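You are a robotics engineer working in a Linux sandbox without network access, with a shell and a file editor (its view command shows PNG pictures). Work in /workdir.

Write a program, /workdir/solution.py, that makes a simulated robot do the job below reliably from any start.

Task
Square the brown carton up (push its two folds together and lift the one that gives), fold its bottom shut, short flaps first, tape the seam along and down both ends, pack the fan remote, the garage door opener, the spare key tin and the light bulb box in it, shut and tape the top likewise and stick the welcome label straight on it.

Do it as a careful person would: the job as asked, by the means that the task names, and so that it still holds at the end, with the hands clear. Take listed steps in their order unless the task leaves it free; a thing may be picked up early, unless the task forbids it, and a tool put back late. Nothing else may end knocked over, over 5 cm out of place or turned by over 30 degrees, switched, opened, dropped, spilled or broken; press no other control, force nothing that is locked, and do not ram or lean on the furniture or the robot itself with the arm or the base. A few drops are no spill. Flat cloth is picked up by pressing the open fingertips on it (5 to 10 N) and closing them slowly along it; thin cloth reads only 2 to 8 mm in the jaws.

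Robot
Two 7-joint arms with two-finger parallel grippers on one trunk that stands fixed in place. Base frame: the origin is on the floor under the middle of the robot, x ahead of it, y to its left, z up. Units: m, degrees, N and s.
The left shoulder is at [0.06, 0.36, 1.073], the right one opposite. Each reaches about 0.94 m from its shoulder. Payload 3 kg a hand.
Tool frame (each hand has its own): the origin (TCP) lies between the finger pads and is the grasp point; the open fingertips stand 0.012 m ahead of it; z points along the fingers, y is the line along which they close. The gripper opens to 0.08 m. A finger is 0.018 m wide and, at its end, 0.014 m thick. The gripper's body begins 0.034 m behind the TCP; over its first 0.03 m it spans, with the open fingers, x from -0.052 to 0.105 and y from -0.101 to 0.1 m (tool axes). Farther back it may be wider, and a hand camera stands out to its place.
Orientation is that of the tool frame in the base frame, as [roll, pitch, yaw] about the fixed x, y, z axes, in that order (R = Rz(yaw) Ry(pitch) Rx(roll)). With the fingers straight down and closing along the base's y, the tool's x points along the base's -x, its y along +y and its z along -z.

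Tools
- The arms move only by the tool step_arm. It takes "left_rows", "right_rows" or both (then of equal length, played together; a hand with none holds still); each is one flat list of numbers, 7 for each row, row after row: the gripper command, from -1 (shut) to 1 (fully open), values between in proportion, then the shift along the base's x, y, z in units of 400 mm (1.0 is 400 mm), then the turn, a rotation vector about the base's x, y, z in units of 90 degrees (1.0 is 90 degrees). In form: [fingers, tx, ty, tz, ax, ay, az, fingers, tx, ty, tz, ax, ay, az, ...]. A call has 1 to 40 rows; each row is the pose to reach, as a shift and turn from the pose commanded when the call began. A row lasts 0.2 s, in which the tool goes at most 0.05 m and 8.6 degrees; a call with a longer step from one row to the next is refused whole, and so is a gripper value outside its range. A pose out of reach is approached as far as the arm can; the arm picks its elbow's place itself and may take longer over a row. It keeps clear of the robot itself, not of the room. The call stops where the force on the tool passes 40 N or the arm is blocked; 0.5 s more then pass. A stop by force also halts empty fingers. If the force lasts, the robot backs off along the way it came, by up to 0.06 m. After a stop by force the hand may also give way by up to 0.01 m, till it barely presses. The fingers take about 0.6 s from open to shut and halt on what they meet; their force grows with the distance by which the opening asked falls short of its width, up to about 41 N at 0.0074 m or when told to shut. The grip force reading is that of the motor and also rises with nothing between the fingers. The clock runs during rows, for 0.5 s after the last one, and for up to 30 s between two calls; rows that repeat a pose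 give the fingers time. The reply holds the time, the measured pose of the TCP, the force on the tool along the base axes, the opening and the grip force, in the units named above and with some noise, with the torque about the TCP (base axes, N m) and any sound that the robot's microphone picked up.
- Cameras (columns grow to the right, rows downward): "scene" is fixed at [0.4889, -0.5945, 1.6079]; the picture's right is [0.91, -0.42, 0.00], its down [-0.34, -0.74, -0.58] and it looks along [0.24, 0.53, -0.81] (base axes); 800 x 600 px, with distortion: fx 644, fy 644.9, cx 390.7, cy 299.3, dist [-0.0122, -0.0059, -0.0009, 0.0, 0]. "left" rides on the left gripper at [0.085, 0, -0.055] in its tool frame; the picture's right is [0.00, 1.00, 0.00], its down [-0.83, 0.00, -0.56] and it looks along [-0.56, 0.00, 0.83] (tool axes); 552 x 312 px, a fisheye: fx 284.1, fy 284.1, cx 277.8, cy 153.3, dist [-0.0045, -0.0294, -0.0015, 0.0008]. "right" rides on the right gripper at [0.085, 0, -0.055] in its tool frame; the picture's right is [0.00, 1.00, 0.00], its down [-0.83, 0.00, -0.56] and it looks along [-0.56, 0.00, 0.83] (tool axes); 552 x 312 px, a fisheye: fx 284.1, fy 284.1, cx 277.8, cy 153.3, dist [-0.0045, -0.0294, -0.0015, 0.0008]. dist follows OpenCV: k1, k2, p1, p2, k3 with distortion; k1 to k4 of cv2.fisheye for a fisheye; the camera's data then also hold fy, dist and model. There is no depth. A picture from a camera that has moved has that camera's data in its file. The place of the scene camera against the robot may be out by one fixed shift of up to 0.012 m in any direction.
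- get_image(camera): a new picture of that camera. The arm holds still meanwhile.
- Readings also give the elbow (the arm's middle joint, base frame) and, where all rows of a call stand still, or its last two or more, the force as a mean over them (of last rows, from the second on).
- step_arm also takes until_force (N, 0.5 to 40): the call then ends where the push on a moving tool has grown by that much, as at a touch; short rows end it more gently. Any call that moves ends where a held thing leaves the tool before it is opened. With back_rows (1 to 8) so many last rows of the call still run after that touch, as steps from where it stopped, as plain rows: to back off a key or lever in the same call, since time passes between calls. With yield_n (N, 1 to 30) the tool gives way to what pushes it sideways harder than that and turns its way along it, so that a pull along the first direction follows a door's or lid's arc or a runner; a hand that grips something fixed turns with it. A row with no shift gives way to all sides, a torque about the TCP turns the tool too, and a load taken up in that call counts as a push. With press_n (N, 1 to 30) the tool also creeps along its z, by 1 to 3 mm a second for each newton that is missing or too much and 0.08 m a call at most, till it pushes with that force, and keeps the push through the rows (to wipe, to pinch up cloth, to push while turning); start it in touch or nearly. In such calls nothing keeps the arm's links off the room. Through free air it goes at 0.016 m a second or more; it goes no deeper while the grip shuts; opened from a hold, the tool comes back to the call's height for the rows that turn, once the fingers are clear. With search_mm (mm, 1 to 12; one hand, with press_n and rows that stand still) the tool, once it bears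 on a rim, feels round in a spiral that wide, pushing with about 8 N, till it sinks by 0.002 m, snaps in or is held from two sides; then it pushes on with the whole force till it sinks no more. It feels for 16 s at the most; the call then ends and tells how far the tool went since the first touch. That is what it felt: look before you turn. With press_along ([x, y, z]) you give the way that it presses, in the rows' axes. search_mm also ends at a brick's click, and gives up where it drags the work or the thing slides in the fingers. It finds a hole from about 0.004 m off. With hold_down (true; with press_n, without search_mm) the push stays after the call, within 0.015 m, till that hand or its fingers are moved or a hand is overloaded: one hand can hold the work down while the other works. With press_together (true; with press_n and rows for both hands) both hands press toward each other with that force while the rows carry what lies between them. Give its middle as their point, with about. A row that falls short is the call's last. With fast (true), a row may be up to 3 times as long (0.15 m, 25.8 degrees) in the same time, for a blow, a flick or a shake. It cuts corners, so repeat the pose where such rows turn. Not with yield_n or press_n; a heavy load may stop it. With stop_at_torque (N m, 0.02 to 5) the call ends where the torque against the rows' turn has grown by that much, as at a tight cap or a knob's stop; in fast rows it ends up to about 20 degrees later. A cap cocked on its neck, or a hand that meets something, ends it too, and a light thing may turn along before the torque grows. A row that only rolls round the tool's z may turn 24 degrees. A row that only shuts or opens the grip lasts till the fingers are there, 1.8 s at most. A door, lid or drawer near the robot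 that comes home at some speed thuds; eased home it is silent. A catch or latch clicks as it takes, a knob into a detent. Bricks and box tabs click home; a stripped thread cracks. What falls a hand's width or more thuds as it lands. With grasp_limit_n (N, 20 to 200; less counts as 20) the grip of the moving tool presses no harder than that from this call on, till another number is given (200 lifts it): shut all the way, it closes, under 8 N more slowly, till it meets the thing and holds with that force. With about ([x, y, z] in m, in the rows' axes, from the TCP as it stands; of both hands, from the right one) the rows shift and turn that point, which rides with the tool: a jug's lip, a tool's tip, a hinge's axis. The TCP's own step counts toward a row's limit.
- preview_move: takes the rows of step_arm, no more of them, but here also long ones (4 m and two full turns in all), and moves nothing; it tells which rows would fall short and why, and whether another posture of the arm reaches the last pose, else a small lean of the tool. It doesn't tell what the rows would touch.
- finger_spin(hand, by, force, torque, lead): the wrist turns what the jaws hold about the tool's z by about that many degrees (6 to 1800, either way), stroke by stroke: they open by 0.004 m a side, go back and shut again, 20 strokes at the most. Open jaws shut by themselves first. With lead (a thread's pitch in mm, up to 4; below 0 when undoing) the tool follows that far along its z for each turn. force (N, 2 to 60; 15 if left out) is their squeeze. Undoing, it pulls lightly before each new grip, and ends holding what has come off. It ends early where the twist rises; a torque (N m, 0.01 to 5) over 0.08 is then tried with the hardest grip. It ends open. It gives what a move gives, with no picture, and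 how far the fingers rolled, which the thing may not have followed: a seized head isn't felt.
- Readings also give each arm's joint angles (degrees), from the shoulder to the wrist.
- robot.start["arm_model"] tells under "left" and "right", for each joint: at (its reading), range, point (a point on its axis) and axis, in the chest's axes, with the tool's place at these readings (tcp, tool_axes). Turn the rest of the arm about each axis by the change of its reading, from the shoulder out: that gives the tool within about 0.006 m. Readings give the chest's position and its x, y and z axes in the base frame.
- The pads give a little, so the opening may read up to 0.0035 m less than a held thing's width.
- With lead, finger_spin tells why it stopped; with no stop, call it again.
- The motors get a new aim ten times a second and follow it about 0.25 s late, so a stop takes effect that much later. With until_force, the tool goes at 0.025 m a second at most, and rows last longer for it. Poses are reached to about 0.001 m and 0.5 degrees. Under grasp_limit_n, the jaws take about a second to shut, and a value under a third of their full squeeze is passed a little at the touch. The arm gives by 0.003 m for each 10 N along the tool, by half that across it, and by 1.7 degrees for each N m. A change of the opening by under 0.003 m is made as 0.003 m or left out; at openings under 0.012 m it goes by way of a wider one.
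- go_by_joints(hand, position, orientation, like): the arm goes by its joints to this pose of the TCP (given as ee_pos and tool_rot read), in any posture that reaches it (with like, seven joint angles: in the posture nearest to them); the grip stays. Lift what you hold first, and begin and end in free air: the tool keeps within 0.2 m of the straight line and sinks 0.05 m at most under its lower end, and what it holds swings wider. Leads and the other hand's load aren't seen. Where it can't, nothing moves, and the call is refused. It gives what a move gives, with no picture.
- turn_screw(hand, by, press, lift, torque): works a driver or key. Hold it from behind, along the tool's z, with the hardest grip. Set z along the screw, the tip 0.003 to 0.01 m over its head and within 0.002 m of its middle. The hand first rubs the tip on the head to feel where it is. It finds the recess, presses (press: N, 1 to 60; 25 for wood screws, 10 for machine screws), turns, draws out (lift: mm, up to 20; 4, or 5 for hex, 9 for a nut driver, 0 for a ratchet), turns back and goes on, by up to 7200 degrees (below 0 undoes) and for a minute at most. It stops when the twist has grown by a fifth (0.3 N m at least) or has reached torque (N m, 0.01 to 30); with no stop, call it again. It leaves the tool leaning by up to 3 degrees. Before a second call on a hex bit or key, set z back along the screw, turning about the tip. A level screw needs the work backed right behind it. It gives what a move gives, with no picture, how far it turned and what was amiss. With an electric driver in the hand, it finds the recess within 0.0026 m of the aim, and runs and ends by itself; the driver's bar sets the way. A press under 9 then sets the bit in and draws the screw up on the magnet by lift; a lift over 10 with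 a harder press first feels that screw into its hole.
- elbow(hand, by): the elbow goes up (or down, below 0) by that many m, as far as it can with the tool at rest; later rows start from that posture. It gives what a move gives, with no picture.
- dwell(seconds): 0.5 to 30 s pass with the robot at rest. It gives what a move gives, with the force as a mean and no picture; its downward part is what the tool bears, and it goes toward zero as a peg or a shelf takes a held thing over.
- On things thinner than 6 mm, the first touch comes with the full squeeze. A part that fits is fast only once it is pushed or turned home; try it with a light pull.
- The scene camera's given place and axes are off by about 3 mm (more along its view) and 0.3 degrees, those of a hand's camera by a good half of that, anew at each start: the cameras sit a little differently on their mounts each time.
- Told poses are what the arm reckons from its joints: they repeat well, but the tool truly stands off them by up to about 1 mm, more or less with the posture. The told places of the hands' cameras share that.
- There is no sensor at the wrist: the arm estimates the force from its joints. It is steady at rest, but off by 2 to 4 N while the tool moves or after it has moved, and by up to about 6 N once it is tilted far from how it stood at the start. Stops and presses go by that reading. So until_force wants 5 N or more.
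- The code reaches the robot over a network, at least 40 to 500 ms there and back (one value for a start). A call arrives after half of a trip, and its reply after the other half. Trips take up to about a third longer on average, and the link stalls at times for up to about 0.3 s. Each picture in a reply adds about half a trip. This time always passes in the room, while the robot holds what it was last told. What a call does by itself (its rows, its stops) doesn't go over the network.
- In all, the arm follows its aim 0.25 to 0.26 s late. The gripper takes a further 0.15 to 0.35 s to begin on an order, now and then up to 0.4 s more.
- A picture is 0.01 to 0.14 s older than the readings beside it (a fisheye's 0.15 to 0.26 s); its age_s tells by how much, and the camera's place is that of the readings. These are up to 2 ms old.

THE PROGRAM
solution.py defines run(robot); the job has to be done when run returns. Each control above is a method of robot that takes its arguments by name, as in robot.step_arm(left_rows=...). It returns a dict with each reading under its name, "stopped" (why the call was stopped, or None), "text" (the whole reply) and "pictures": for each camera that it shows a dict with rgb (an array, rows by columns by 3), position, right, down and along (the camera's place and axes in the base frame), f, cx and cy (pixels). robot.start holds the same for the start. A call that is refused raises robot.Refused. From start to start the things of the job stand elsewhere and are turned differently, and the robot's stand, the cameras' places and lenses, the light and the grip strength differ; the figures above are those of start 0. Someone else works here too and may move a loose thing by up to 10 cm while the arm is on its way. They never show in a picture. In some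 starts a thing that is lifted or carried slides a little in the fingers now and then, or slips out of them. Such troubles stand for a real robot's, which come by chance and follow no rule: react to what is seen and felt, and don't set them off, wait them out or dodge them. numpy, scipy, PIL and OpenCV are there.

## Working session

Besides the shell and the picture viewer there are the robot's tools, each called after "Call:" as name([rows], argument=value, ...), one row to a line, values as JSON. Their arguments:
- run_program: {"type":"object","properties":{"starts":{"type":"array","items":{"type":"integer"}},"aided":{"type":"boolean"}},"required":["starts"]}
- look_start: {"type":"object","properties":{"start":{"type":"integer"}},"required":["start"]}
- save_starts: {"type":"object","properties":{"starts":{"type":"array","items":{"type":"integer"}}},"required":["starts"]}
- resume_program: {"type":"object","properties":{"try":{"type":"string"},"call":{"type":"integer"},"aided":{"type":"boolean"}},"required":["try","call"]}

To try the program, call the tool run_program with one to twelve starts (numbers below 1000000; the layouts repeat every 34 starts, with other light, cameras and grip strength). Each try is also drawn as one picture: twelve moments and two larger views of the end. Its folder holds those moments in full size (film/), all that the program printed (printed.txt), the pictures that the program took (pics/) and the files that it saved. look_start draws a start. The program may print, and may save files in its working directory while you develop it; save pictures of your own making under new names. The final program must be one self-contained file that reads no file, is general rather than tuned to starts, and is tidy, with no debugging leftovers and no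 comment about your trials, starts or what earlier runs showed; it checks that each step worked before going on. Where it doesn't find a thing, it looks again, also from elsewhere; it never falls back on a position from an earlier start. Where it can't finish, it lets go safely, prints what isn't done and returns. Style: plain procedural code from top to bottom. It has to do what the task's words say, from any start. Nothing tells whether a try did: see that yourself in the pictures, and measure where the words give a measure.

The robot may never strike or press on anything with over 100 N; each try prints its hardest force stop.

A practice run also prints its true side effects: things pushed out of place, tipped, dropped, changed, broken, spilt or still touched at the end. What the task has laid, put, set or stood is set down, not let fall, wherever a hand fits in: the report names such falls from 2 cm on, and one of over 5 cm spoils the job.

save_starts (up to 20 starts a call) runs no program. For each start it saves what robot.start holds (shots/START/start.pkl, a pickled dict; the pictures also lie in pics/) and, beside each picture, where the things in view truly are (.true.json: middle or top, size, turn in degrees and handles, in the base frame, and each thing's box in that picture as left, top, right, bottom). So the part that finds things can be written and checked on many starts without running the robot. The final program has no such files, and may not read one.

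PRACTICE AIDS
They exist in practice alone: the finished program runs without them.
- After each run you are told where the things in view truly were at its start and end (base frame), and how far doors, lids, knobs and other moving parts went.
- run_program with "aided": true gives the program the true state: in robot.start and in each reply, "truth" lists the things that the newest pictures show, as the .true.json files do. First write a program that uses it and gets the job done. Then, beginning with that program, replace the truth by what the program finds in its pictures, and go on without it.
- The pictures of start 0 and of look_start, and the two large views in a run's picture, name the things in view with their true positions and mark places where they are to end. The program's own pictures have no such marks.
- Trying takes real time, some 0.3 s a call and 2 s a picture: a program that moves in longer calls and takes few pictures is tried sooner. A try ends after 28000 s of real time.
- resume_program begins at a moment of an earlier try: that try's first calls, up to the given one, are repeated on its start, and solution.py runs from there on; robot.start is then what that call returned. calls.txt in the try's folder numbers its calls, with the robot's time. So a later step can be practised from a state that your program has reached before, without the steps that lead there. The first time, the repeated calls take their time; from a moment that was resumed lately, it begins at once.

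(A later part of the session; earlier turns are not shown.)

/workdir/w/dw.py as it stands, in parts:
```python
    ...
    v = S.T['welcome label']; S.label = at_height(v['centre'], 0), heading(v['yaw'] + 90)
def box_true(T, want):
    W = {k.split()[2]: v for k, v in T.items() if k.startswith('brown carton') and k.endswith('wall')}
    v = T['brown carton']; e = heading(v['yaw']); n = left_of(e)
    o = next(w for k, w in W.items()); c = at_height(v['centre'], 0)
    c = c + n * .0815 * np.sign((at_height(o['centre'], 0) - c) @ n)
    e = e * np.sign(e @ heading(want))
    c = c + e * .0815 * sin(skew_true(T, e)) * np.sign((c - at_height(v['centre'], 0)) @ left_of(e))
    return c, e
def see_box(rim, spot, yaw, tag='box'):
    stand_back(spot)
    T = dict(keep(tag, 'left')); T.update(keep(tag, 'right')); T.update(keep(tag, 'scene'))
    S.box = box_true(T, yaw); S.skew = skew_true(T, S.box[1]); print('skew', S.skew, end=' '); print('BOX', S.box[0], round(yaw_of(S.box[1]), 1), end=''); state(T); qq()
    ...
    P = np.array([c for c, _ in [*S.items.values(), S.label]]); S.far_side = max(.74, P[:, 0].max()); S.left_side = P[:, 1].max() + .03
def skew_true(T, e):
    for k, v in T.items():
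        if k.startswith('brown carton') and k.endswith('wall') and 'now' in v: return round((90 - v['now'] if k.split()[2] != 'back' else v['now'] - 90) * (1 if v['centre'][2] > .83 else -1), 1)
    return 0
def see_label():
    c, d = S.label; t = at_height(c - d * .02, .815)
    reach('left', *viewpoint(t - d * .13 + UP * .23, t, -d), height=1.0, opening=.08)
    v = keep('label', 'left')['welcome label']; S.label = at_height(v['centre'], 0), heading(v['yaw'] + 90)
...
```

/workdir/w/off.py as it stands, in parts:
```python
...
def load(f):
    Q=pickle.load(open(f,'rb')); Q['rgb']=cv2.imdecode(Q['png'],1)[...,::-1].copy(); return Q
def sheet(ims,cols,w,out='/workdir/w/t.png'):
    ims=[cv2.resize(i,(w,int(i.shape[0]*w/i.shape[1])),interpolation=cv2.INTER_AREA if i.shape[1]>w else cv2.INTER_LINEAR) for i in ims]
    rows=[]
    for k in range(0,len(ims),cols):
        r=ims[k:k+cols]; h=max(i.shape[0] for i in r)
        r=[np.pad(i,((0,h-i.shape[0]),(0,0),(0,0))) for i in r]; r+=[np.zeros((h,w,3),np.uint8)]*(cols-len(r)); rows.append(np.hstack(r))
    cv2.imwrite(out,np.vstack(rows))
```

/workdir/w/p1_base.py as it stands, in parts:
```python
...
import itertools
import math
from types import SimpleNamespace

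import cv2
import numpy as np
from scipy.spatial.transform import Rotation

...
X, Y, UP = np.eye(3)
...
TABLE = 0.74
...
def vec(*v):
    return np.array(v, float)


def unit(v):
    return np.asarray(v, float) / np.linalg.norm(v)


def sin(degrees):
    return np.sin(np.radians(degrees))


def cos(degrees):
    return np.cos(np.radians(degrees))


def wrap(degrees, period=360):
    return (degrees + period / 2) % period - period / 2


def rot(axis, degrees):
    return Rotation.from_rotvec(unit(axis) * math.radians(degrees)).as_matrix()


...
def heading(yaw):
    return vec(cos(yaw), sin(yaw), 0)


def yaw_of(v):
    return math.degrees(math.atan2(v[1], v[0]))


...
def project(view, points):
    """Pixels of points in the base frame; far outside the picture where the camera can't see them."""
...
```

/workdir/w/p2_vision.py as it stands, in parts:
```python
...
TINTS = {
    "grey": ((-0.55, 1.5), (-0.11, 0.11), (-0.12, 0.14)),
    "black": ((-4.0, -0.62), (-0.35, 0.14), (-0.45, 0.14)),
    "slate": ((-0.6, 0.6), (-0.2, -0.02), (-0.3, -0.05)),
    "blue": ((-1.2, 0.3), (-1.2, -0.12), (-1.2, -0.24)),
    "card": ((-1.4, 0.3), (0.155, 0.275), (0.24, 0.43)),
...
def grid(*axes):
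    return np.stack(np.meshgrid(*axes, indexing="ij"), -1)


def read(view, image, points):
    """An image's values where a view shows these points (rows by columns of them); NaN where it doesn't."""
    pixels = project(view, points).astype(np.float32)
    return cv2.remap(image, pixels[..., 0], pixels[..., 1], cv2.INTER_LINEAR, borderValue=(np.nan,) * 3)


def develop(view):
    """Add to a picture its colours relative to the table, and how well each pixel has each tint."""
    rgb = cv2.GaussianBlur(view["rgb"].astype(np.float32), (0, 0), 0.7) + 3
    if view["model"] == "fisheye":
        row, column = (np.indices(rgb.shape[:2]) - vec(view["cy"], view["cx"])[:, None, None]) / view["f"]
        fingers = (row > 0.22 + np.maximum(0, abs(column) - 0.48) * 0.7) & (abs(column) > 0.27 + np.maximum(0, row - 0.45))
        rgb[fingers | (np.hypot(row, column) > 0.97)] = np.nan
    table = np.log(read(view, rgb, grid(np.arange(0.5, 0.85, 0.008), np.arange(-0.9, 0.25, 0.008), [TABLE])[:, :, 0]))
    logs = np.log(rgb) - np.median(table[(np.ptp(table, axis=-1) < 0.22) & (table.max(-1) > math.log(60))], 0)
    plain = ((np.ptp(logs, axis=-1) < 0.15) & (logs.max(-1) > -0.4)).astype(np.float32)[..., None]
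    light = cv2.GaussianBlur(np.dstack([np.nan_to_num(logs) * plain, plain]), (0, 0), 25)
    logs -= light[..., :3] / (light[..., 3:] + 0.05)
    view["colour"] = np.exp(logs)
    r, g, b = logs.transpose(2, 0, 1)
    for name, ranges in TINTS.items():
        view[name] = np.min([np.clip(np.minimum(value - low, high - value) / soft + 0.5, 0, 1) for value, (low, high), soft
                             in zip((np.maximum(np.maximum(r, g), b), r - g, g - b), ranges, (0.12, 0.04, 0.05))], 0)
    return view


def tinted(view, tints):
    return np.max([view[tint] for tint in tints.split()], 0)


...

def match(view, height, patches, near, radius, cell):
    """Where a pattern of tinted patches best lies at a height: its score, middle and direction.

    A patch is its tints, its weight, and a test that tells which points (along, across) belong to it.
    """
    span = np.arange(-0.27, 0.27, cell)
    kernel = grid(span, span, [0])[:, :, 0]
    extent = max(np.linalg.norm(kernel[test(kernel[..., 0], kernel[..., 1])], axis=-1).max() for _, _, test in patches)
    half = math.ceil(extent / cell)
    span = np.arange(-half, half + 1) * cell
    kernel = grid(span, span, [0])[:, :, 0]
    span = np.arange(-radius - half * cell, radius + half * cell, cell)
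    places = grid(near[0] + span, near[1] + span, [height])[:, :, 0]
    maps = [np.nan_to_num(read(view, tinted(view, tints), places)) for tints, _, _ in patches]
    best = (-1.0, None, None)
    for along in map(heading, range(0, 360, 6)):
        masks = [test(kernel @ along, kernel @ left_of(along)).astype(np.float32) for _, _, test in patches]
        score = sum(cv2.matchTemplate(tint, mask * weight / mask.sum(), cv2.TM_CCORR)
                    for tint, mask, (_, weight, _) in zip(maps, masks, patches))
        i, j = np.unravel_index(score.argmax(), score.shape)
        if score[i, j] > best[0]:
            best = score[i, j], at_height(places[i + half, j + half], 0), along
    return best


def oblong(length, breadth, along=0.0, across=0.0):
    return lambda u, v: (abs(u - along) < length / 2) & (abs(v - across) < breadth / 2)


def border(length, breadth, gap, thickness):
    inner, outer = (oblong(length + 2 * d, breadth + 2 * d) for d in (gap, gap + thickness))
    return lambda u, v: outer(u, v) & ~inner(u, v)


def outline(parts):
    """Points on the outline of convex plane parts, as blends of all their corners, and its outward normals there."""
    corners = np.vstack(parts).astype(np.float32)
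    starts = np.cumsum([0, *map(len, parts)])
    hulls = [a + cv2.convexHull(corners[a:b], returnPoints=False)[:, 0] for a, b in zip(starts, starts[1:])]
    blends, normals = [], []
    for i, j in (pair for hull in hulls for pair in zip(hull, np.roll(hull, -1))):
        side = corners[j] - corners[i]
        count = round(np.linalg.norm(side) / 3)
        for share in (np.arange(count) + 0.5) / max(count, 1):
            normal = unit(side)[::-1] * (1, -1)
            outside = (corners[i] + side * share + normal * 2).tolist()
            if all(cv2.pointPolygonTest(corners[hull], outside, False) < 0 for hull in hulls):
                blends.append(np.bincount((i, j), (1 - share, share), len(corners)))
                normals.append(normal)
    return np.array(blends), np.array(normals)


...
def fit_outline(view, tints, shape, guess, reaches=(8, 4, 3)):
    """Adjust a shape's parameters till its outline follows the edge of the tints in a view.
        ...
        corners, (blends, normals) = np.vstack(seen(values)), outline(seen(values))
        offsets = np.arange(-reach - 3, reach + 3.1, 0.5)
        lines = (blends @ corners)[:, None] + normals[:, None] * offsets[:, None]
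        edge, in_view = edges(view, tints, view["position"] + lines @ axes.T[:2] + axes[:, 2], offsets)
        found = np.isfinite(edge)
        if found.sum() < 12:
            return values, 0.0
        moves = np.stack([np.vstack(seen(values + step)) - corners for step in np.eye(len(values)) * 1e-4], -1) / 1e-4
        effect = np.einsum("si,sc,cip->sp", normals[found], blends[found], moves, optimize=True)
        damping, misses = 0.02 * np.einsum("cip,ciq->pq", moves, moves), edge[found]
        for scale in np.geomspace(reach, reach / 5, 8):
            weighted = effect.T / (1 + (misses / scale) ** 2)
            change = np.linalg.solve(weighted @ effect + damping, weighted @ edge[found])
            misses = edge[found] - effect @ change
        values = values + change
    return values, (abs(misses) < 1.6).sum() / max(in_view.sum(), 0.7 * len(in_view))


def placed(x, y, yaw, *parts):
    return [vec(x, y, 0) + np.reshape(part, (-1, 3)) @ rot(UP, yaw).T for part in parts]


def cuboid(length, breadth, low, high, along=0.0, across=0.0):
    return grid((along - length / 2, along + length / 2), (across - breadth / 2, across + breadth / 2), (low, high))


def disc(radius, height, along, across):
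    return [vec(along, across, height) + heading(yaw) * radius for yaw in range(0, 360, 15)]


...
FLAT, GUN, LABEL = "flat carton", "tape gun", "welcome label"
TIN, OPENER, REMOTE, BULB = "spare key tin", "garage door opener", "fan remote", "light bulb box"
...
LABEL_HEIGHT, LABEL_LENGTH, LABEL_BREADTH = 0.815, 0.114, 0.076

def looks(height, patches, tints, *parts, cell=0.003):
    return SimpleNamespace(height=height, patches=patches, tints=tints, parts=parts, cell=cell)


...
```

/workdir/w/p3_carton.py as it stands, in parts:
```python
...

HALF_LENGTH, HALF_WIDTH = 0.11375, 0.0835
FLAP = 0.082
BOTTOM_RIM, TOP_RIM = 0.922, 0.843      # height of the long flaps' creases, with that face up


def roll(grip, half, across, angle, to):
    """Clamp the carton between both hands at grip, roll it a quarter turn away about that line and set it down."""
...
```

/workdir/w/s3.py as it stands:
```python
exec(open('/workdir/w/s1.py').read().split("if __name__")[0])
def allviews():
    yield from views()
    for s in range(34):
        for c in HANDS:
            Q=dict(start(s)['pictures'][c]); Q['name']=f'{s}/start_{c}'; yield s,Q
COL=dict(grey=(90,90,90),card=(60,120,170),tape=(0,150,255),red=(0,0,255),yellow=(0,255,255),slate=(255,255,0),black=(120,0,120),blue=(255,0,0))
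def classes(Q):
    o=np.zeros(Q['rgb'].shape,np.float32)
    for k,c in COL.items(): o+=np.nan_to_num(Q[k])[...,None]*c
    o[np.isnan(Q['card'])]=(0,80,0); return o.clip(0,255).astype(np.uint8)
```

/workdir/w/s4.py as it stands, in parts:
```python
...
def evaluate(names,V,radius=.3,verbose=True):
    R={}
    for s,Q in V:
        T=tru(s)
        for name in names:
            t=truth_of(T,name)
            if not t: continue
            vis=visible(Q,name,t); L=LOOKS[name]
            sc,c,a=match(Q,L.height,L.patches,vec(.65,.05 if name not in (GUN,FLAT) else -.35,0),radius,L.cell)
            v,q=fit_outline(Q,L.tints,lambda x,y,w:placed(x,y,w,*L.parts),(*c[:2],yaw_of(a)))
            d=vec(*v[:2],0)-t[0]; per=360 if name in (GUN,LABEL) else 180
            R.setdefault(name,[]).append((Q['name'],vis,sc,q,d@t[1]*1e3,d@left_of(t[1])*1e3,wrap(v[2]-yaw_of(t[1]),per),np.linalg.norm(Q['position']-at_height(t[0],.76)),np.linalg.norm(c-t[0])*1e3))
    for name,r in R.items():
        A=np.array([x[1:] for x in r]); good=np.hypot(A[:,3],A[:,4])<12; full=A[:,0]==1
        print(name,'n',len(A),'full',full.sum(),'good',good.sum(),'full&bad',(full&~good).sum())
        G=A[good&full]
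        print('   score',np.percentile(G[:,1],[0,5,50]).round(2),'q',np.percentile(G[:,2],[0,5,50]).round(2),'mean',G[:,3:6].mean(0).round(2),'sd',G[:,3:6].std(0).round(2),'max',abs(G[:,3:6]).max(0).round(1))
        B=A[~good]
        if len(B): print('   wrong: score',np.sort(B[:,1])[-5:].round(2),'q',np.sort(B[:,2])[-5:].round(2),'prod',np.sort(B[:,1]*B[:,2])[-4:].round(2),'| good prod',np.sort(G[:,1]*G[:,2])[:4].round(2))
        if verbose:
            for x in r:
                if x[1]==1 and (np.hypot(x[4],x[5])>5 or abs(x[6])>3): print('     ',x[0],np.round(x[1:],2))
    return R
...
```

View /workdir/w/t.png

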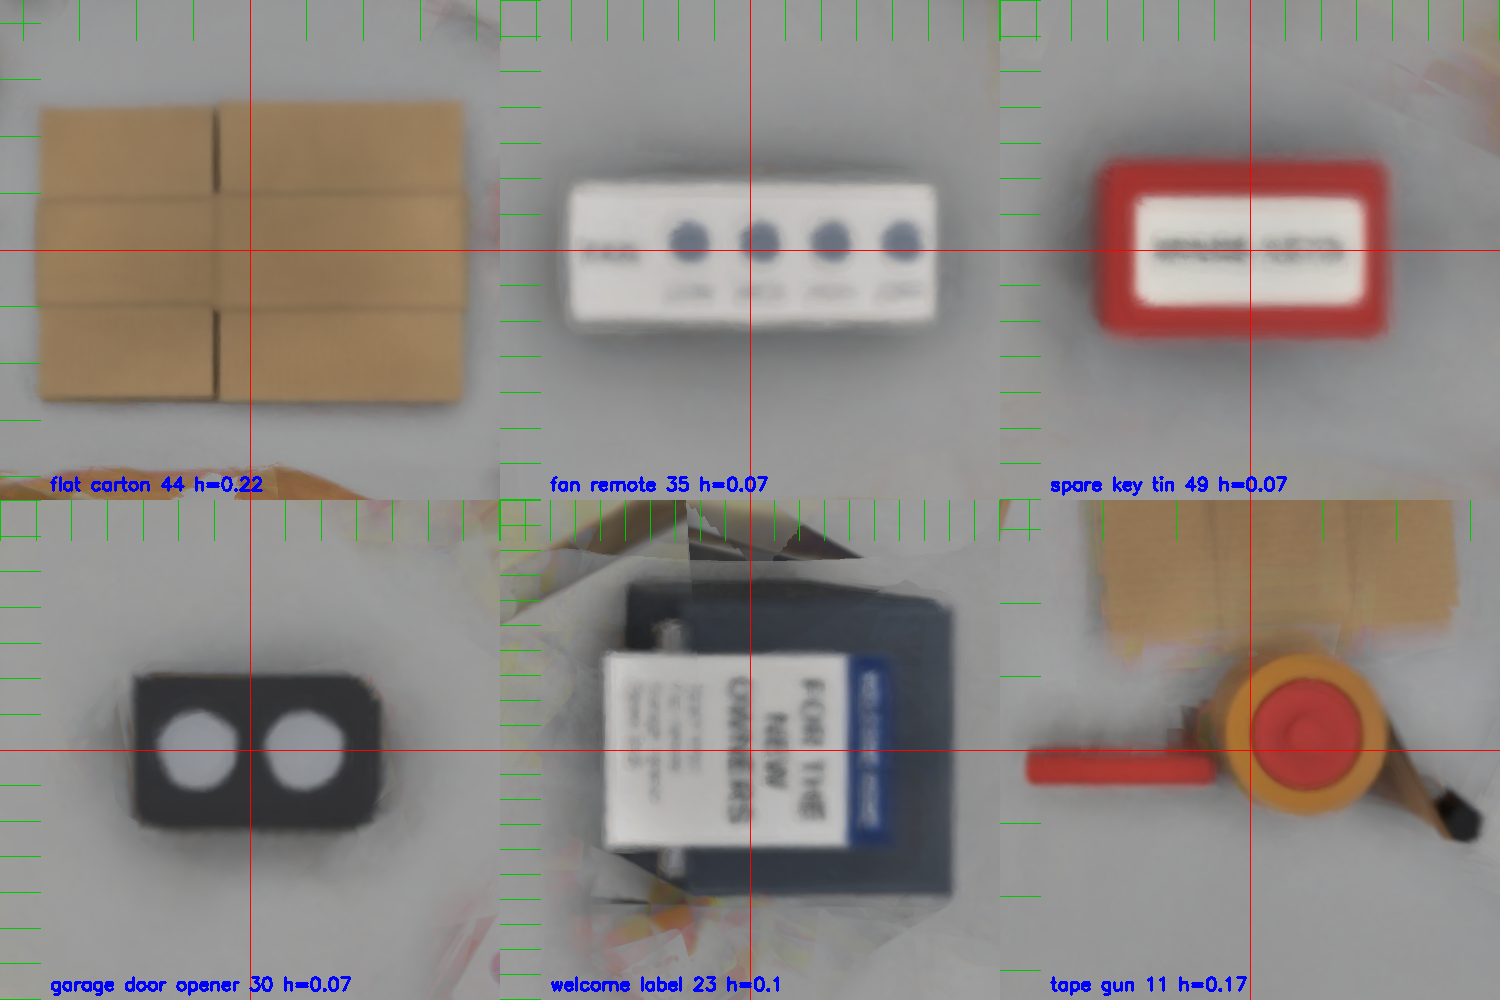

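```bash
cd /workdir; python - <<'E'
s=open('w/p2_vision.py').read()
a=s.index('def match'); b=s.index('def oblong')
s=s[:a]+'''def match(view, looks, near, radius):
    """The likeliest few places of a thing, from above: each as its score, x, y and yaw."""
    def square(centre, half):
        span = np.arange(-half, half + 1) * looks.cell
        return grid(centre[0] + span, centre[1] + span, [looks.height])[:, :, 0]

    half = math.ceil(looks.extent / looks.cell)
    kernel, places = square((0, 0), half), square(near, half + round(radius / looks.cell))
    maps = [np.nan_to_num(read(view, tinted(view, tints), places)) for tints, _, _ in looks.patches]
    peaks, distinct = [], []
    for yaw in range(0, 360, 6):
        masks = [test(kernel @ heading(yaw), kernel @ heading(yaw + 90)).astype(np.float32) for _, _, test in looks.patches]
        score = sum(cv2.matchTemplate(tint, mask * weight / mask.sum(), cv2.TM_CCORR)
                    for tint, mask, (_, weight, _) in zip(maps, masks, looks.patches))
        i, j = np.unravel_index(score.argmax(), score.shape)
        peaks.append((score[i, j], *places[i + half, j + half, :2], yaw))
    for peak in sorted(peaks, reverse=True):
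        if all(abs(wrap(peak[3] - other[3], 180)) > 15 or math.dist(peak[1:3], other[1:3]) > 0.015 for other in distinct):
            distinct.append(peak)
    return distinct[:4]


'''+s[b:]
s=s.replace('''def outline(parts)''','''def dots(radius, alongs, across=0.0):
    return lambda u, v: np.min([np.hypot(u - along, v - across) for along in alongs], 0) < radius


def without(whole, part):
    return lambda u, v: whole(u, v) & ~part(u, v)


def outline(parts)''')
s=s.replace('''    inner, outer = (oblong(length + 2 * d, breadth + 2 * d) for d in (gap, gap + thickness))
    return lambda u, v: outer(u, v) & ~inner(u, v)
''','''    return without(*(oblong(length + 2 * d, breadth + 2 * d) for d in (gap + thickness, gap)))
''')
a=s.index('        effect = np.einsum'); b=s.index('    return values, (abs')
s=s[:a]+'''        effect = np.einsum("si,sc,cip->sp", normals[found], blends[found], moves, optimize=True)
        effect = np.column_stack([effect, np.ones(len(effect))])        # the last unknown is how far blur swells the outline
        damping, misses = block_diag(0.02 * np.einsum("cip,ciq->pq", moves, moves), 0.05 * len(effect)), edge[found]
        for scale in np.geomspace(reach, reach / 4, 8):
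            weighted = effect.T / (1 + (misses / scale) ** 2)
            change = np.linalg.solve(weighted @ effect + damping, weighted @ edge[found])
            misses = edge[found] - effect @ change
        values = values + change[:-1]
'''+s[b:]
a=s.index('def looks(')
s=s[:a]+'''REMOTE_BUTTONS, OPENER_BUTTONS = (-0.018, 0.002, 0.022, 0.042), (-0.015, 0.015)

# To find a thing: patches (tints, weight, region) at a height, within an extent, on cells of some size.
# To place it exactly: parts whose outline is the edge of some tints.
Looks = namedtuple("Looks", "patches height extent cell tints parts")
LOOKS = {
    TIN: Looks([("red", 0.6, border(0.066, 0.034, 0, 0.007)), ("grey", 0.5, oblong(0.06, 0.028)),
                ("red", -0.5, oblong(0.06, 0.028))], 0.764, 0.05, 0.003,
               "grey", [cuboid(0.064, 0.03, 0.764, 0.764)]),
    OPENER: Looks([("black", 0.7, without(oblong(0.068, 0.043), dots(0.014, OPENER_BUTTONS))),
                   ("black", -0.5, border(0.07, 0.045, 0.006, 0.012)), ("black", -0.7, dots(0.008, OPENER_BUTTONS)),
                   ("grey", 0.3, dots(0.008, OPENER_BUTTONS))], 0.76, 0.07, 0.003,
                  "grey slate", [disc(0.011, 0.761, along, 0) for along in OPENER_BUTTONS]),
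    REMOTE: Looks([("slate", 1.0, dots(0.004, REMOTE_BUTTONS, 0.002)),
                   ("slate black", -1.0, without(oblong(0.1, 0.036), dots(0.008, REMOTE_BUTTONS, 0.002)))], 0.761, 0.056, 0.002,
                  "slate", [disc(0.0057, 0.761, along, 0.002) for along in REMOTE_BUTTONS]),
    BULB: Looks([("yellow", 1.15, oblong(0.085, 0.04)), ("yellow", -0.7, border(0.085, 0.04, 0.008, 0.012))], 0.762, 0.075, 0.003,
                "yellow", [cuboid(0.085, 0.038, TABLE, 0.778)]),
    LABEL: Looks([("grey", 0.4, oblong(0.096, 0.076, -0.009)), ("blue", 0.5, oblong(0.016, 0.07, 0.048)),
                  ("black slate", 0.4, without(oblong(0.1, 0.112, 0.028), oblong(0.116, 0.082)))], LABEL_HEIGHT, 0.1, 0.003,
                 "grey", [cuboid(0.096, LABEL_BREADTH, LABEL_HEIGHT, LABEL_HEIGHT, -0.009)]),
    GUN: Looks([("red", 0.5, oblong(0.13, 0.02, -0.087, -0.0175)), ("red", 0.5, dots(0.03, [0.038], 0.0095))], 0.785, 0.16, 0.004,
               "red", [cuboid(0.13, 0.021, 0.754, 0.784, -0.088, -0.0175), disc(0.037, 0.796, 0.038, 0.0095)]),
    FLAT: Looks([("card", 1.0, oblong(0.38, 0.26)), ("card", -1.0, border(0.38, 0.26, 0.005, 0.02))], 0.75, 0.27, 0.006,
                "card", [cuboid(0.375, 0.263, 0.743, 0.751)]),
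}


def locate(view, name, near, radius):
    """How surely a view shows a thing within a radius of a place (0 to 1), with its middle and direction."""
    looks, finds = LOOKS[name], []
    for score, *place in match(view, looks, near, radius):
        (x, y, yaw), quality = fit_outline(view, looks.tints, lambda *at: placed(*at, *looks.parts), place, (5, 3, 3))
        finds.append((min(score, 1) * quality, vec(x, y, 0), heading(yaw), score, quality))
    return max(finds, key=lambda find: find[0])
'''
open('w/p2_vision.py','w').write(s)
s=open('w/p1_base.py').read().replace('from scipy.spatial','from scipy.linalg import block_diag\nfrom scipy.spatial').replace('import math\n','import math\nfrom collections import namedtuple\n'); open('w/p1_base.py','w').write(s)
s=open('w/s4.py').read()
a=s.index("            sc,c,a=match"); b=s.index("            d=vec(*v")
s=s[:a]+"            _,c,a,sc,q=locate(Q,name,vec(.65,.05 if name not in (GUN,FLAT) else -.35,0),radius); v=(*c[:2],yaw_of(a))\n"+s[b:]
s=s.replace("print('   score'","N=G[G[:,6]<.4]; print('   near',len(N),'mean',N[:,3:6].mean(0).round(2),'sd',N[:,3:6].std(0).round(2),'prod',np.sort(N[:,1]*N[:,2])[:3].round(2))\n        print('   score'").replace("if x[1]==1 and (np.hypot(x[4],x[5])>5 or abs(x[6])>3)","if x[1]==1 and (np.hypot(x[4],x[5])>4+8*x[7] or abs(x[6])>4)").replace("np.round(x[1:],2)","np.round(x[2:-1],2)")
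open('w/s4.py','w').write(s)
E
cat > /tmp/a.py <<'E'
exec(open('/workdir/w/s4.py').read())
V=[(s,develop(q)) for s,q in list(allviews())[::2]]
t=time.time(); evaluate(list(LOOKS),V); print(time.time()-t)
E
python /tmp/a.py 2>&1 | grep -v -i warn
```

```text
Traceback (most recent call last):
  File "/tmp/a.py", line 3, in <module>
    t=time.time(); evaluate(list(LOOKS),V); print(time.time()-t)
                   ~~~~~~~~^^^^^^^^^^^^^^^
  File "<string>", line 18, in evaluate
  File "/workdir/w/p2_vision.py", line 205, in locate
    (x, y, yaw), quality = fit_outline(view, looks.tints, lambda *at: placed(*at, *looks.parts), place, (5, 3, 3))
                           ~~~~~~~~~~~^^^^^^^^^^^^^^^^^^^^^^^^^^^^^^^^^^^^^^^^^^^^^^^^^^^^^^^^^^^^^^^^^^^^^^^^^^^^
  File "/workdir/w/p2_vision.py", line 135, in fit_outline
    lines = (blends @ corners)[:, None] + normals[:, None] * offsets[:, None]
             ~~~~~~~^~~~~~~~~
ValueError: matmul: Input operand 1 has a mismatch in its core dimension 0, with gufunc signature (n?,k),(k,m?)->(n?,m?) (size 96 is different from 0)
```

```bash
cd /workdir; python - <<'E'
s=open('w/p2_vision.py').read()
a=s.index('    for i, j in (pair'); b=s.index('    return np.array(blends)')
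s=s[:a]+'''    for hull in hulls:
        ring = np.append(hull, hull[0])
        way = np.cumsum([0, *np.linalg.norm(np.diff(corners[ring], axis=0), axis=1)])
        count = max(12, round(way[-1] / 3))
        for k in np.interp((np.arange(count) + 0.5) / count * way[-1], way, range(len(ring))):
            (i, j), share = ring[int(k):int(k) + 2], k % 1
            side = corners[j] - corners[i]
            normal = unit(side)[::-1] * (1, -1)
            outside = (corners[i] + side * share + normal * 2).tolist()
            if all(cv2.pointPolygonTest(corners[other], outside, False) < 0 for other in hulls):
                blends.append(np.bincount((i, j), (1 - share, share), len(corners)))
                normals.append(normal)
'''+s[b:]
open('w/p2_vision.py','w').write(s)
E
python /tmp/a.py 2>&1 | grep -v -i warn
```

```text
  ret = um.true_divide(
  ret = _var(a, axis=axis, dtype=dtype, out=out, ddof=ddof,
  arrmean = um.true_divide(arrmean, div, out=arrmean,
  ret = um.true_divide(
spare key tin n 76 full 60 good 65 full&bad 2
   near 18 mean [ 0.01 -0.82 -0.19] sd [1.51 1.91 0.35] prod [0.75 0.79 0.81]
   score [0.6  0.68 0.86] q [0.78 0.82 0.91] mean [-0.76 -0.96 -0.18] sd [2.99 3.06 0.53] max [9.3 8.7 1.7]
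   wrong: score [0.62 0.62 0.65 0.68 0.76] q [0.42 0.46 0.71 0.78 0.88] prod [0.3  0.4  0.53 0.67] | good prod [0.48 0.52 0.55 0.58]
      6/003_right [ 0.84  0.88 -9.27 -7.53 -1.08  0.63]
      6/018_right [  0.76   0.88  -8.96 -12.35  -0.44   0.64]
      16/v002_survey_right [  0.68   0.78 -11.04  -5.47  -0.34   0.78]
      13/start_right [ 0.86  0.89 -4.21 -8.71 -0.33  0.43]
      33/start_right [ 0.72  0.88 -3.92 -7.08 -0.3   0.48]
garage door opener n 76 full 51 good 50 full&bad 1
   near 13 mean [ 0.48 -0.03 -0.31] sd [1.61 1.94 0.36] prod [0.7  0.81 0.9 ]
   score [0.57 0.67 0.81] q [0.67 0.73 0.96] mean [ 0.49  0.29 -0.12] sd [3.54 3.13 0.54] max [10.6  9.   1.9]
   wrong: score [0.55 0.56 0.56 0.57 0.66] q [0.67 0.67 0.68 0.71 0.83] prod [0.34 0.36 0.39 0.45] | good prod [0.38 0.45 0.5  0.51]
      16/v002_survey_right [  0.51   0.67 -38.65  -7.63  31.3    0.88]
      10/start_right [ 0.57  0.67  6.49  7.23 -1.89  0.57]
      12/start_right [ 0.84  1.    9.39  2.72 -0.65  0.52]
      20/start_right [0.76 0.88 4.58 9.03 0.1  0.59]
      33/start_right [ 0.68  0.82 10.65 -0.76  0.82  0.62]
fan remote n 76 full 62 good 23 full&bad 41
   near 12 mean [0.58 0.8  0.02] sd [1.81 2.49 0.34] prod [0.84 0.96 0.97]
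   score [0.47 0.52 0.96] q [0.56 0.73 1.  ] mean [0.66 1.15 0.07] sd [2.97 3.38 0.37] max [7.3 8.9 0.7]
   wrong: score [0.96 0.97 0.98 0.99 1.  ] q [1.   1.   1.   1.06 1.09] prod [0.98 0.99 1.   1.06] | good prod [0.27 0.38 0.45 0.56]
      1/004_left [ 0.73  1.   24.28  3.69  0.48  0.49]
      12/003_right [ 0.86  1.   23.94  6.8  -0.29  0.57]
      17/015_left [ 0.97  1.09 23.96  6.99  0.19  0.31]
      17/020_right [   0.21    0.46 -275.14 -250.34  -47.3     0.61]
      24/005_right [  0.5    0.51 319.72 112.79  68.17   0.64]
      24/015_left [ 0.99  1.   24.75  5.13  0.11  0.31]
      26/005_right [  0.69   0.67 404.   112.75  73.37   0.7 ]
      26/021_left [ 1.    1.   24.82  1.94 -0.45  0.31]
      3/004_left [ 0.73  1.   26.29  7.49 -0.07  0.5 ]
      3/008_left [ 0.96  1.   25.12  3.62 -0.39  0.35]
      30/004_left [ 0.68  1.   22.48  1.13 -0.13  0.54]
      30/008_right [   0.56    0.56 -226.59    7.16  -75.78    0.82]
      5/005_right [ 0.52  0.96 23.06  4.34  0.2   0.63]
      5/016_left [ 0.98  1.   24.36  1.38 -0.23  0.28]
      6/018_right [ 0.67  0.98 25.96 18.73  0.38  0.63]
      16/v002_survey_right [   0.6     0.82 -250.12 -156.64   87.72    0.68]
      24/v002_survey_right [  0.6    0.58 332.7  128.27  66.41   0.62]
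      30/v002_survey_right [   0.54    0.72 -233.74    6.35  -73.75    0.81]
      4/v002_survey_right [  0.41   0.82 171.91 -87.7   73.11   0.87]
      0/start_right [ 0.59  0.83 24.7  10.42 -0.3   0.54]
      1/start_right [ 0.9   1.   24.57  6.67  0.48  0.46]
      2/start_right [ 0.74  1.   23.53 11.05 -0.3   0.49]
      3/start_right [ 0.78  1.   20.18  4.75 -0.26  0.48]
      4/start_right [ 0.26  0.   17.18  5.48  2.    0.61]
      6/start_right [ 0.88  1.   25.59  7.77  0.14  0.42]
      7/start_right [ 0.46  0.92 21.37  2.75 -0.4   0.49]
      8/start_right [ 0.66  0.96 23.09  1.97 -0.43  0.52]
      9/start_right [ 0.92  1.   23.8   6.96 -0.17  0.39]
      10/start_right [ 0.78  1.   22.75  4.85  0.34  0.46]
      11/start_right [ 0.49  0.77 16.51  4.35  0.11  0.53]
      12/start_right [ 0.91  1.   29.71  9.54 -0.31  0.43]
      13/start_right [0.84 1.   5.44 7.9  0.51 0.39]
      15/start_right [ 0.37  0.35 25.41  7.21 -0.27  0.49]
      17/start_right [ 0.6   1.   27.86  7.41  0.29  0.48]
      18/start_right [ 0.72  1.   28.67  9.28 -0.45  0.43]
      22/start_right [ 0.79  1.   25.67  3.75 -0.43  0.54]
      23/start_right [ 0.93  1.   23.04  4.44 -0.23  0.51]
      24/start_right [ 0.83  1.   22.19  1.8   0.1   0.42]
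      25/start_right [ 0.88  1.   24.95  4.74  0.18  0.41]
      27/start_right [ 0.7   1.   22.49  4.45  0.02  0.51]
      31/start_right [ 0.61  0.98 22.48 -1.11 -0.58  0.46]
      32/start_right [  0.32   0.27 176.22  43.61  15.52   0.66]
      33/start_right [ 0.63  0.9   3.36  8.3  -0.26  0.46]
light bulb box n 76 full 56 good 63 full&bad 4
   near 16 mean [ 0.43  0.43 -0.21] sd [1.33 1.5  0.43] prod [0.86 0.86 0.87]
   score [0.82 0.84 0.97] q [0.39 0.5  0.88] mean [ 0.02  0.11 -0.82] sd [ 3.49  4.2  11.68] max [ 9.  10.8 45.6]
   wrong: score [0.79 0.91 0.95 0.96 0.97] q [0.44 0.58 0.66 0.84 0.96] prod [0.45 0.6  0.79 0.92] | good prod [0.35 0.47 0.47 0.47]
      26/005_right [  1.02   0.57   3.19   1.61 -45.56   0.84]
      16/v002_survey_right [ 0.87  0.87 -8.54  7.77 -2.99  0.79]
      4/v002_survey_right [ 0.89  0.75 -5.22 -2.11 12.16  0.79]
      2/start_right [  1.05   0.44   4.47  10.11 -38.27   0.67]
      10/start_right [  0.91   0.39   3.28 -10.46  22.42   0.43]
      11/start_right [  0.91   0.66  -3.91 -12.11   9.5    0.62]
      12/start_right [ 1.    0.74  8.96 -4.91 -3.36  0.54]
      13/start_right [ 0.95  0.84  4.2  13.26 -0.47  0.54]
      14/start_right [  0.85   0.63  -4.16 -10.78  32.82   0.73]
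      15/start_right [0.84 0.71 0.71 1.37 7.94 0.62]
      18/start_right [ 0.86  0.9  -8.94  2.79 -1.5   0.57]
      21/start_right [ 0.79  0.58 15.9  -3.36 21.62  0.68]
      27/start_right [  1.     0.47   3.78  10.74 -35.54   0.57]
      28/start_right [ 0.82  0.97 -8.21 -6.24 -0.7   0.59]
      31/start_right [  0.97   0.44  21.82 -28.56  86.56   0.57]
      32/start_right [  0.89   0.53   1.75 -10.26  21.97   0.53]
welcome label n 76 full 40 good 43 full&bad 3
   near 4 mean [ 0.6  -0.2  -0.03] sd [1.29 0.23 0.33] prod [0.67 0.69 0.79]
   score [0.85 0.95 1.13] q [0.62 0.65 0.85] mean [-0.35 -0.83  0.24] sd [2.63 3.61 0.41] max [7.2 9.6 1.3]
   wrong: score [0.84 0.89 0.98 1.12 1.19] q [0.65 0.71 0.87 0.95 0.98] prod [0.61 0.73 0.95 1.12] | good prod [0.52 0.67 0.69 0.72]
      26/005_right [ 1.12  0.54 -8.94  8.36  0.33  0.79]
      6/003_right [ 1.19  0.95  8.83 13.94  0.61  0.74]
      16/v002_survey_right [ 0.85  0.62 -7.21 -9.55  0.53  0.78]
      6/start_right [ 0.98  0.98  6.71 10.04  0.57  0.61]
      20/start_right [ 1.14  0.83 -5.5  -6.43 -0.14  0.55]
flat carton n 75 full 16 good 55 full&bad 0
   near 2 mean [ 1.96 -0.97  0.29] sd [2.58 0.22 0.72] prod [0.73 0.78]
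   score [0.88 0.89 0.94] q [0.77 0.78 0.84] mean [1.6  0.41 0.07] sd [2.54 2.81 0.51] max [6.6 6.4 1.3]
   wrong: score [0.45 0.47 0.5  0.53 0.57] q [0.17 0.25 0.28 0.29 0.32] prod [0.06 0.07 0.16 0.16] | good prod [0.68 0.73 0.74 0.76]
tape gun n 12 full 3 good 7 full&bad 0
   near 0 mean [nan nan nan] sd [nan nan nan] prod []
   score [0.95 0.96 0.98] q [0.82 0.83 0.95] mean [-0.96  2.81  0.47] sd [3.41 4.13 0.21] max [5.1 8.1 0.8]
   wrong: score [0.   0.   0.   0.01 0.09] q [0. 0. 0. 0. 0.] prod [0. 0. 0. 0.] | good prod [0.8  0.93 0.93]
59.84177041053772
```

```bash
cd /workdir; python - <<'E'
s=open('w/p2_vision.py').read()
s=s.replace('''dots(0.008, REMOTE_BUTTONS, 0.002)))], 0.761, 0.056, 0.002,''','''dots(0.008, REMOTE_BUTTONS, 0.002))),
                   ("bright", 0.5, oblong(0.1, 0.036)), ("bright", -0.5, border(0.105, 0.04, 0, 0.008))], 0.761, 0.068, 0.002,''')
s=s.replace('''    for name, ranges in TINTS''','''    view["bright"] = np.clip(g, -0.2, 0.4)
    for name, ranges in TINTS''')
s=s.replace("min(score, 1) * quality,","score * min(1, quality / 0.8),")
s+='''

# ---------------------------------------------------------------- the carton once it is opened

HALF_LENGTH, HALF_WIDTH = 0.11375, 0.0835
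FLAP = 0.082
BOTTOM_RIM, TOP_RIM = 0.922, 0.843      # height of the long flaps' creases, with that face up


def box_shape(rim, short_flaps):
    """The standing carton by its place, its skew and the folds of its left and right long flaps."""
    def shape(x, y, yaw, skew, *folds):
        parts = [cuboid(2 * HALF_LENGTH, 2 * HALF_WIDTH, TABLE, rim)]
        for side, fold in zip((1, -1), folds):
            flap = cuboid(0.22, 0.0035, 0, FLAP).reshape(-1, 3) @ rot(X, side * fold).T
            parts.append(flap + (0, side * 0.0815, rim))
            if short_flaps == "up":
                parts.append(cuboid(0.0035, 0.156, rim, rim + FLAP - 0.002, side * 0.112))
        return placed(x, y, yaw, *(part + part[..., 1:2] * X * sin(skew) for part in parts))
    return shape


def tube_shape(x, y, yaw, skew):
    """The opened carton lying on its side, by the middle of the wall that it lies on and the lean of the others."""
    tube = cuboid(2 * HALF_LENGTH, 0.263, 0, 2 * HALF_WIDTH)
    return placed(x, y, yaw, tube * (1, 1, cos(skew)) + tube[..., 2:] * X * sin(skew) + UP * TABLE)
'''
open('w/p2_vision.py','w').write(s)
s=open('w/p3_carton.py').read()
s=s.replace('''HALF_LENGTH, HALF_WIDTH = 0.11375, 0.0835
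FLAP = 0.082
BOTTOM_RIM, TOP_RIM = 0.922, 0.843      # height of the long flaps' creases, with that face up


''','')
open('w/p3_carton.py','w').write(s)
E
cat > w/s5.py <<'E'
exec(open('/workdir/w/s4.py').read())
src=open('/workdir/w/dw.py').read()
exec(src[src.index('def box_true'):src.index('def see_box')]); exec(src[src.index('def skew_true'):src.index('def see_label')])
def groups(pat):
    for f in sorted(glob.glob(pat)):
        k=int(f.split('/v')[-1][:3]); g=[load(x) for j in (0,1,2) for x in glob.glob(f.split('/v0')[0]+'/v%03d_*'%(k+j))]
        T={}
        for q in g:
            if q['tag']==g[0]['tag']: T.update(q['truth'])
        yield f,[develop(q) for q in g[:2]],T
def draw(Q,parts,col,im=None):
    im=Q['rgb'][...,::-1].copy() if im is None else im
    for part in parts:
        n=len(part)
        for i in range(n):
            for j in range(i):
                if n==8 and bin(i^j).count('1')==1: cv2.polylines(im,[(project(Q,np.linspace(part[i],part[j],8))*16).astype(np.int32)],False,col,1,cv2.LINE_AA,4)
    return im
E
cat > /tmp/a.py <<'E'
exec(open('/workdir/w/s5.py').read())
ims=[]
for f,V,T in itertools.chain(groups('/workdir/runs/05[2357]*/v*_box_left.pkl'),groups('/workdir/runs/06[12]*/v*_box_left.pkl'),*[groups('/workdir/runs/063_start30/v*_%s_left.pkl'%t) for t in ('open','short','creased','taped')]):
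    if 'brown carton' not in T: continue
    rim=BOTTOM_RIM if T['brown carton']['centre'][2]>.83 else TOP_RIM; face='bottom' if rim>.9 else 'top'
    F={k.split()[2]:v['now'] for k,v in T.items() if k.endswith(face+' flap')}
    c,e=box_true(T,0 if abs(heading(T['brown carton']['yaw'])[0])>.7 else -90); sk=skew_true(T,e)
    sh='up' if max(F.get('left',0),F.get('right',0))<30 else 'down'; fold=F.get('front',F.get('back',0))
    print(f[14:32],face,sh,'F',F.get('front'),F.get('back'),'skew',sk)
    for Q in V:
        t=time.time(); o=[]
        for s2 in (sh,{'up':'down','down':'up'}[sh]):
            v,q=fit_outline(Q,'card tape',box_shape(rim,s2),(c[0]+.015,c[1]-.015,yaw_of(e)+3,0,fold+5,fold-5),(20,10,5,3,3)); o.append((v,q))
        v,q=o[0]; print('      d',((v[:2]-c[:2])*1e3).round(1),'yaw %.1f skew %.1f'%(wrap(v[2]-yaw_of(e)),v[3]),'folds',v[4:].round(0),'q %.2f other %.2f'%(q,o[1][1]))
        ims.append(draw(Q,box_shape(rim,sh)(*v),(0,255,0))[:260,120:430])
sheet(ims[-24:],6,260)
E
python /tmp/a.py 2>&1 | grep -v -i warn
```

```text
052_start2/v003_bo bottom up F 0.0 0.0 skew -2.9
      d [-2.2 -3.8] yaw 0.2 skew -3.1 folds [-2. 14.] q 0.80 other 0.82
      d [ 2.2 -3.2] yaw -0.1 skew -3.4 folds [-1. -0.] q 0.84 other 0.74
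052_start2/v006_bo bottom down F 0.0 0.0 skew 0.8
      d [-2.  -3.1] yaw 0.5 skew 1.1 folds [-2. 10.] q 0.85 other 0.80
      d [ 2.5 -1.8] yaw -0.3 skew 0.2 folds [-1.  0.] q 0.91 other 0.76
052_start2/v009_bo bottom down F 0.2 0.0 skew 2.4
      d [-3.7 -3.3] yaw -0.2 skew 1.5 folds [-1. -1.] q 0.81 other 0.64
      d [ 1.4 -2.9] yaw 0.5 skew 4.3 folds [ 2. -1.] q 0.82 other 0.75
053_start2/v003_bo bottom up F 0.0 0.0 skew -2.0
      d [-1.6 -3.7] yaw -0.1 skew -2.2 folds [-0.  0.] q 0.86 other 0.84
      d [ 2.5 -3.7] yaw -0.0 skew -2.3 folds [-1. -1.] q 0.83 other 0.78
053_start2/v006_bo bottom down F 0.0 0.0 skew 0.8
      d [-2.5 -4.7] yaw -0.0 skew 0.9 folds [-1. 14.] q 0.86 other 0.82
      d [ 2.9 -2.7] yaw -0.9 skew -0.2 folds [ 1. -1.] q 0.83 other 0.79
053_start2/v009_bo bottom down F 0.0 0.0 skew 2.4
      d [-3.  -3.4] yaw -0.2 skew 1.7 folds [-0. -1.] q 0.80 other 0.61
      d [ 1.  -3.7] yaw 0.6 skew 4.0 folds [ 1. -1.] q 0.85 other 0.76
053_start2/v012_bo bottom down F 41.0 40.7 skew 2.3
      d [-3.5 -3.3] yaw 0.1 skew 1.8 folds [39. 41.] q 0.85 other 0.59
      d [ 1.7 -2.1] yaw 0.4 skew 3.7 folds [53. 45.] q 0.59 other 0.46
055_start2/v001_bo bottom down F 90.2 90.3 skew 2.4
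      d [-1.9 -6. ] yaw 0.1 skew 1.9 folds [84. 90.] q 0.86 other 0.63
      d [ 1.9 -2.4] yaw 0.1 skew 3.4 folds [98. 69.] q 0.76 other 0.58
057_start2/v001_bo bottom down F -0.1 0.0 skew 2.3
      d [-2.9 -2.2] yaw -0.4 skew 1.4 folds [-1. -1.] q 0.78 other 0.63
      d [ 2.  -2.3] yaw 0.3 skew 3.8 folds [ 2. -2.] q 0.84 other 0.75
057_start2/v004_bo bottom down F 41.0 40.8 skew 2.4
      d [-2.4 -3.3] yaw 0.1 skew 1.8 folds [39. 41.] q 0.82 other 0.62
      d [ 2.8 -1.3] yaw 0.4 skew 4.0 folds [42. 45.] q 0.75 other 0.42
057_start2/v008_bo bottom down F 90.3 90.3 skew 2.4
      d [-1.8 -5.5] yaw 0.1 skew 1.9 folds [10. 92.] q 0.82 other 0.65
      d [ 1.7 -1.8] yaw 0.2 skew 3.6 folds [100.  71.] q 0.77 other 0.58
057_start2/v011_bo top up F 0.8 0.3 skew -2.4
      d [-2.6 -2.5] yaw 0.2 skew -2.2 folds [ 0. -1.] q 0.87 other 0.76
      d [ 2.5 -3.5] yaw -0.2 skew -2.0 folds [-1.  2.] q 0.81 other 0.72
061_start2/v018_bo top up F 0.1 -1.3 skew -2.3
      d [-1.6 -5. ] yaw -0.5 skew -2.4 folds [-3.  0.] q 0.91 other 0.74
      d [ 5.  -1.2] yaw -0.7 skew -2.3 folds [1. 1.] q 0.71 other 0.74
061_start2/v021_bo top down F 0.1 -1.3 skew -2.3
      d [-1.8 -5.6] yaw -0.4 skew -2.4 folds [-3.  1.] q 0.89 other 0.76
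      d [ 3.7 -1.8] yaw -1.1 skew -2.6 folds [-1. -2.] q 0.75 other 0.74
061_start2/v024_bo top down F -0.3 -1.3 skew -2.3
      d [-1.9 -2.9] yaw -0.1 skew -2.7 folds [-2. -1.] q 0.92 other 0.76
      d [ 3.1 -2.3] yaw 0.3 skew -1.4 folds [-0. -1.] q 0.80 other 0.73
061_start2/v027_bo top down F 39.7 39.6 skew -2.3
      d [-1.3 -3.1] yaw -0.4 skew -2.6 folds [42. 39.] q 0.90 other 0.64
      d [8.8 5.6] yaw -0.1 skew 1.0 folds [88. 47.] q 0.73 other 0.58
062_start2/v001_bo top down F 40.3 40.1 skew -2.3
      d [-1.4 -3.7] yaw -0.2 skew -2.6 folds [43. 40.] q 0.89 other 0.64
      d [7.8 4.1] yaw 0.4 skew 0.7 folds [61. 47.] q 0.74 other 0.60
062_start2/v005_bo top down F 90.3 90.3 skew -2.2
      d [-2. -5.] yaw 0.1 skew -2.9 folds [88. 90.] q 0.89 other 0.64
      d [ 2.7 -1.6] yaw 0.2 skew -1.1 folds [97. 86.] q 0.88 other 0.63
062_start2/v008_bo top down F 90.3 90.3 skew -2.2
      d [-1.4 -4.5] yaw 0.2 skew -2.8 folds [89. 92.] q 0.88 other 0.64
      d [ 2.1 -1.6] yaw 0.3 skew -1.0 folds [96. 86.] q 0.88 other 0.63
062_start2/v012_bo top down F 90.3 90.2 skew -2.3
      d [-2.4 -4.3] yaw 0.1 skew -2.9 folds [87. 90.] q 0.89 other 0.66
      d [ 1.9 -1.7] yaw 0.1 skew -1.2 folds [90. 84.] q 0.70 other 0.45
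063_start30/v011_o bottom up F 0.1 0.0 skew -0.3
      d [-1.5  3.7] yaw -0.6 skew 0.4 folds [ 1. -1.] q 0.73 other 0.72
      d [-0. -3.] yaw -0.7 skew -0.6 folds [-0. -0.] q 0.93 other 0.78
063_start30/v014_s bottom down F 0.1 0.0 skew 0.5
      d [-2.8  6. ] yaw 0.2 skew 1.1 folds [-0. 11.] q 0.80 other 0.73
      d [-1.  -1.9] yaw -0.1 skew -0.3 folds [-1. -0.] q 0.91 other 0.83
063_start30/v017_s bottom down F -0.1 0.0 skew 2.4
      d [-3.4  5.4] yaw -0.8 skew 1.0 folds [0. 1.] q 0.84 other 0.71
      d [-1.7 -3.6] yaw 0.4 skew 3.2 folds [-1.  1.] q 0.92 other 0.72
063_start30/v020_c bottom down F 40.5 40.7 skew 2.4
      d [-3.8  4.5] yaw -0.1 skew 0.8 folds [40. 41.] q 0.80 other 0.59
      d [-2.7 -3.3] yaw 0.6 skew 3.1 folds [74. 42.] q 0.67 other 0.49
063_start30/v025_t bottom down F 90.4 90.5 skew -0.3
      d [-2.3  3.9] yaw -0.7 skew -1.6 folds [91. 94.] q 0.86 other 0.64
      d [-0.6 -2.2] yaw -0.2 skew 1.2 folds [90. 86.] q 0.94 other 0.66
```

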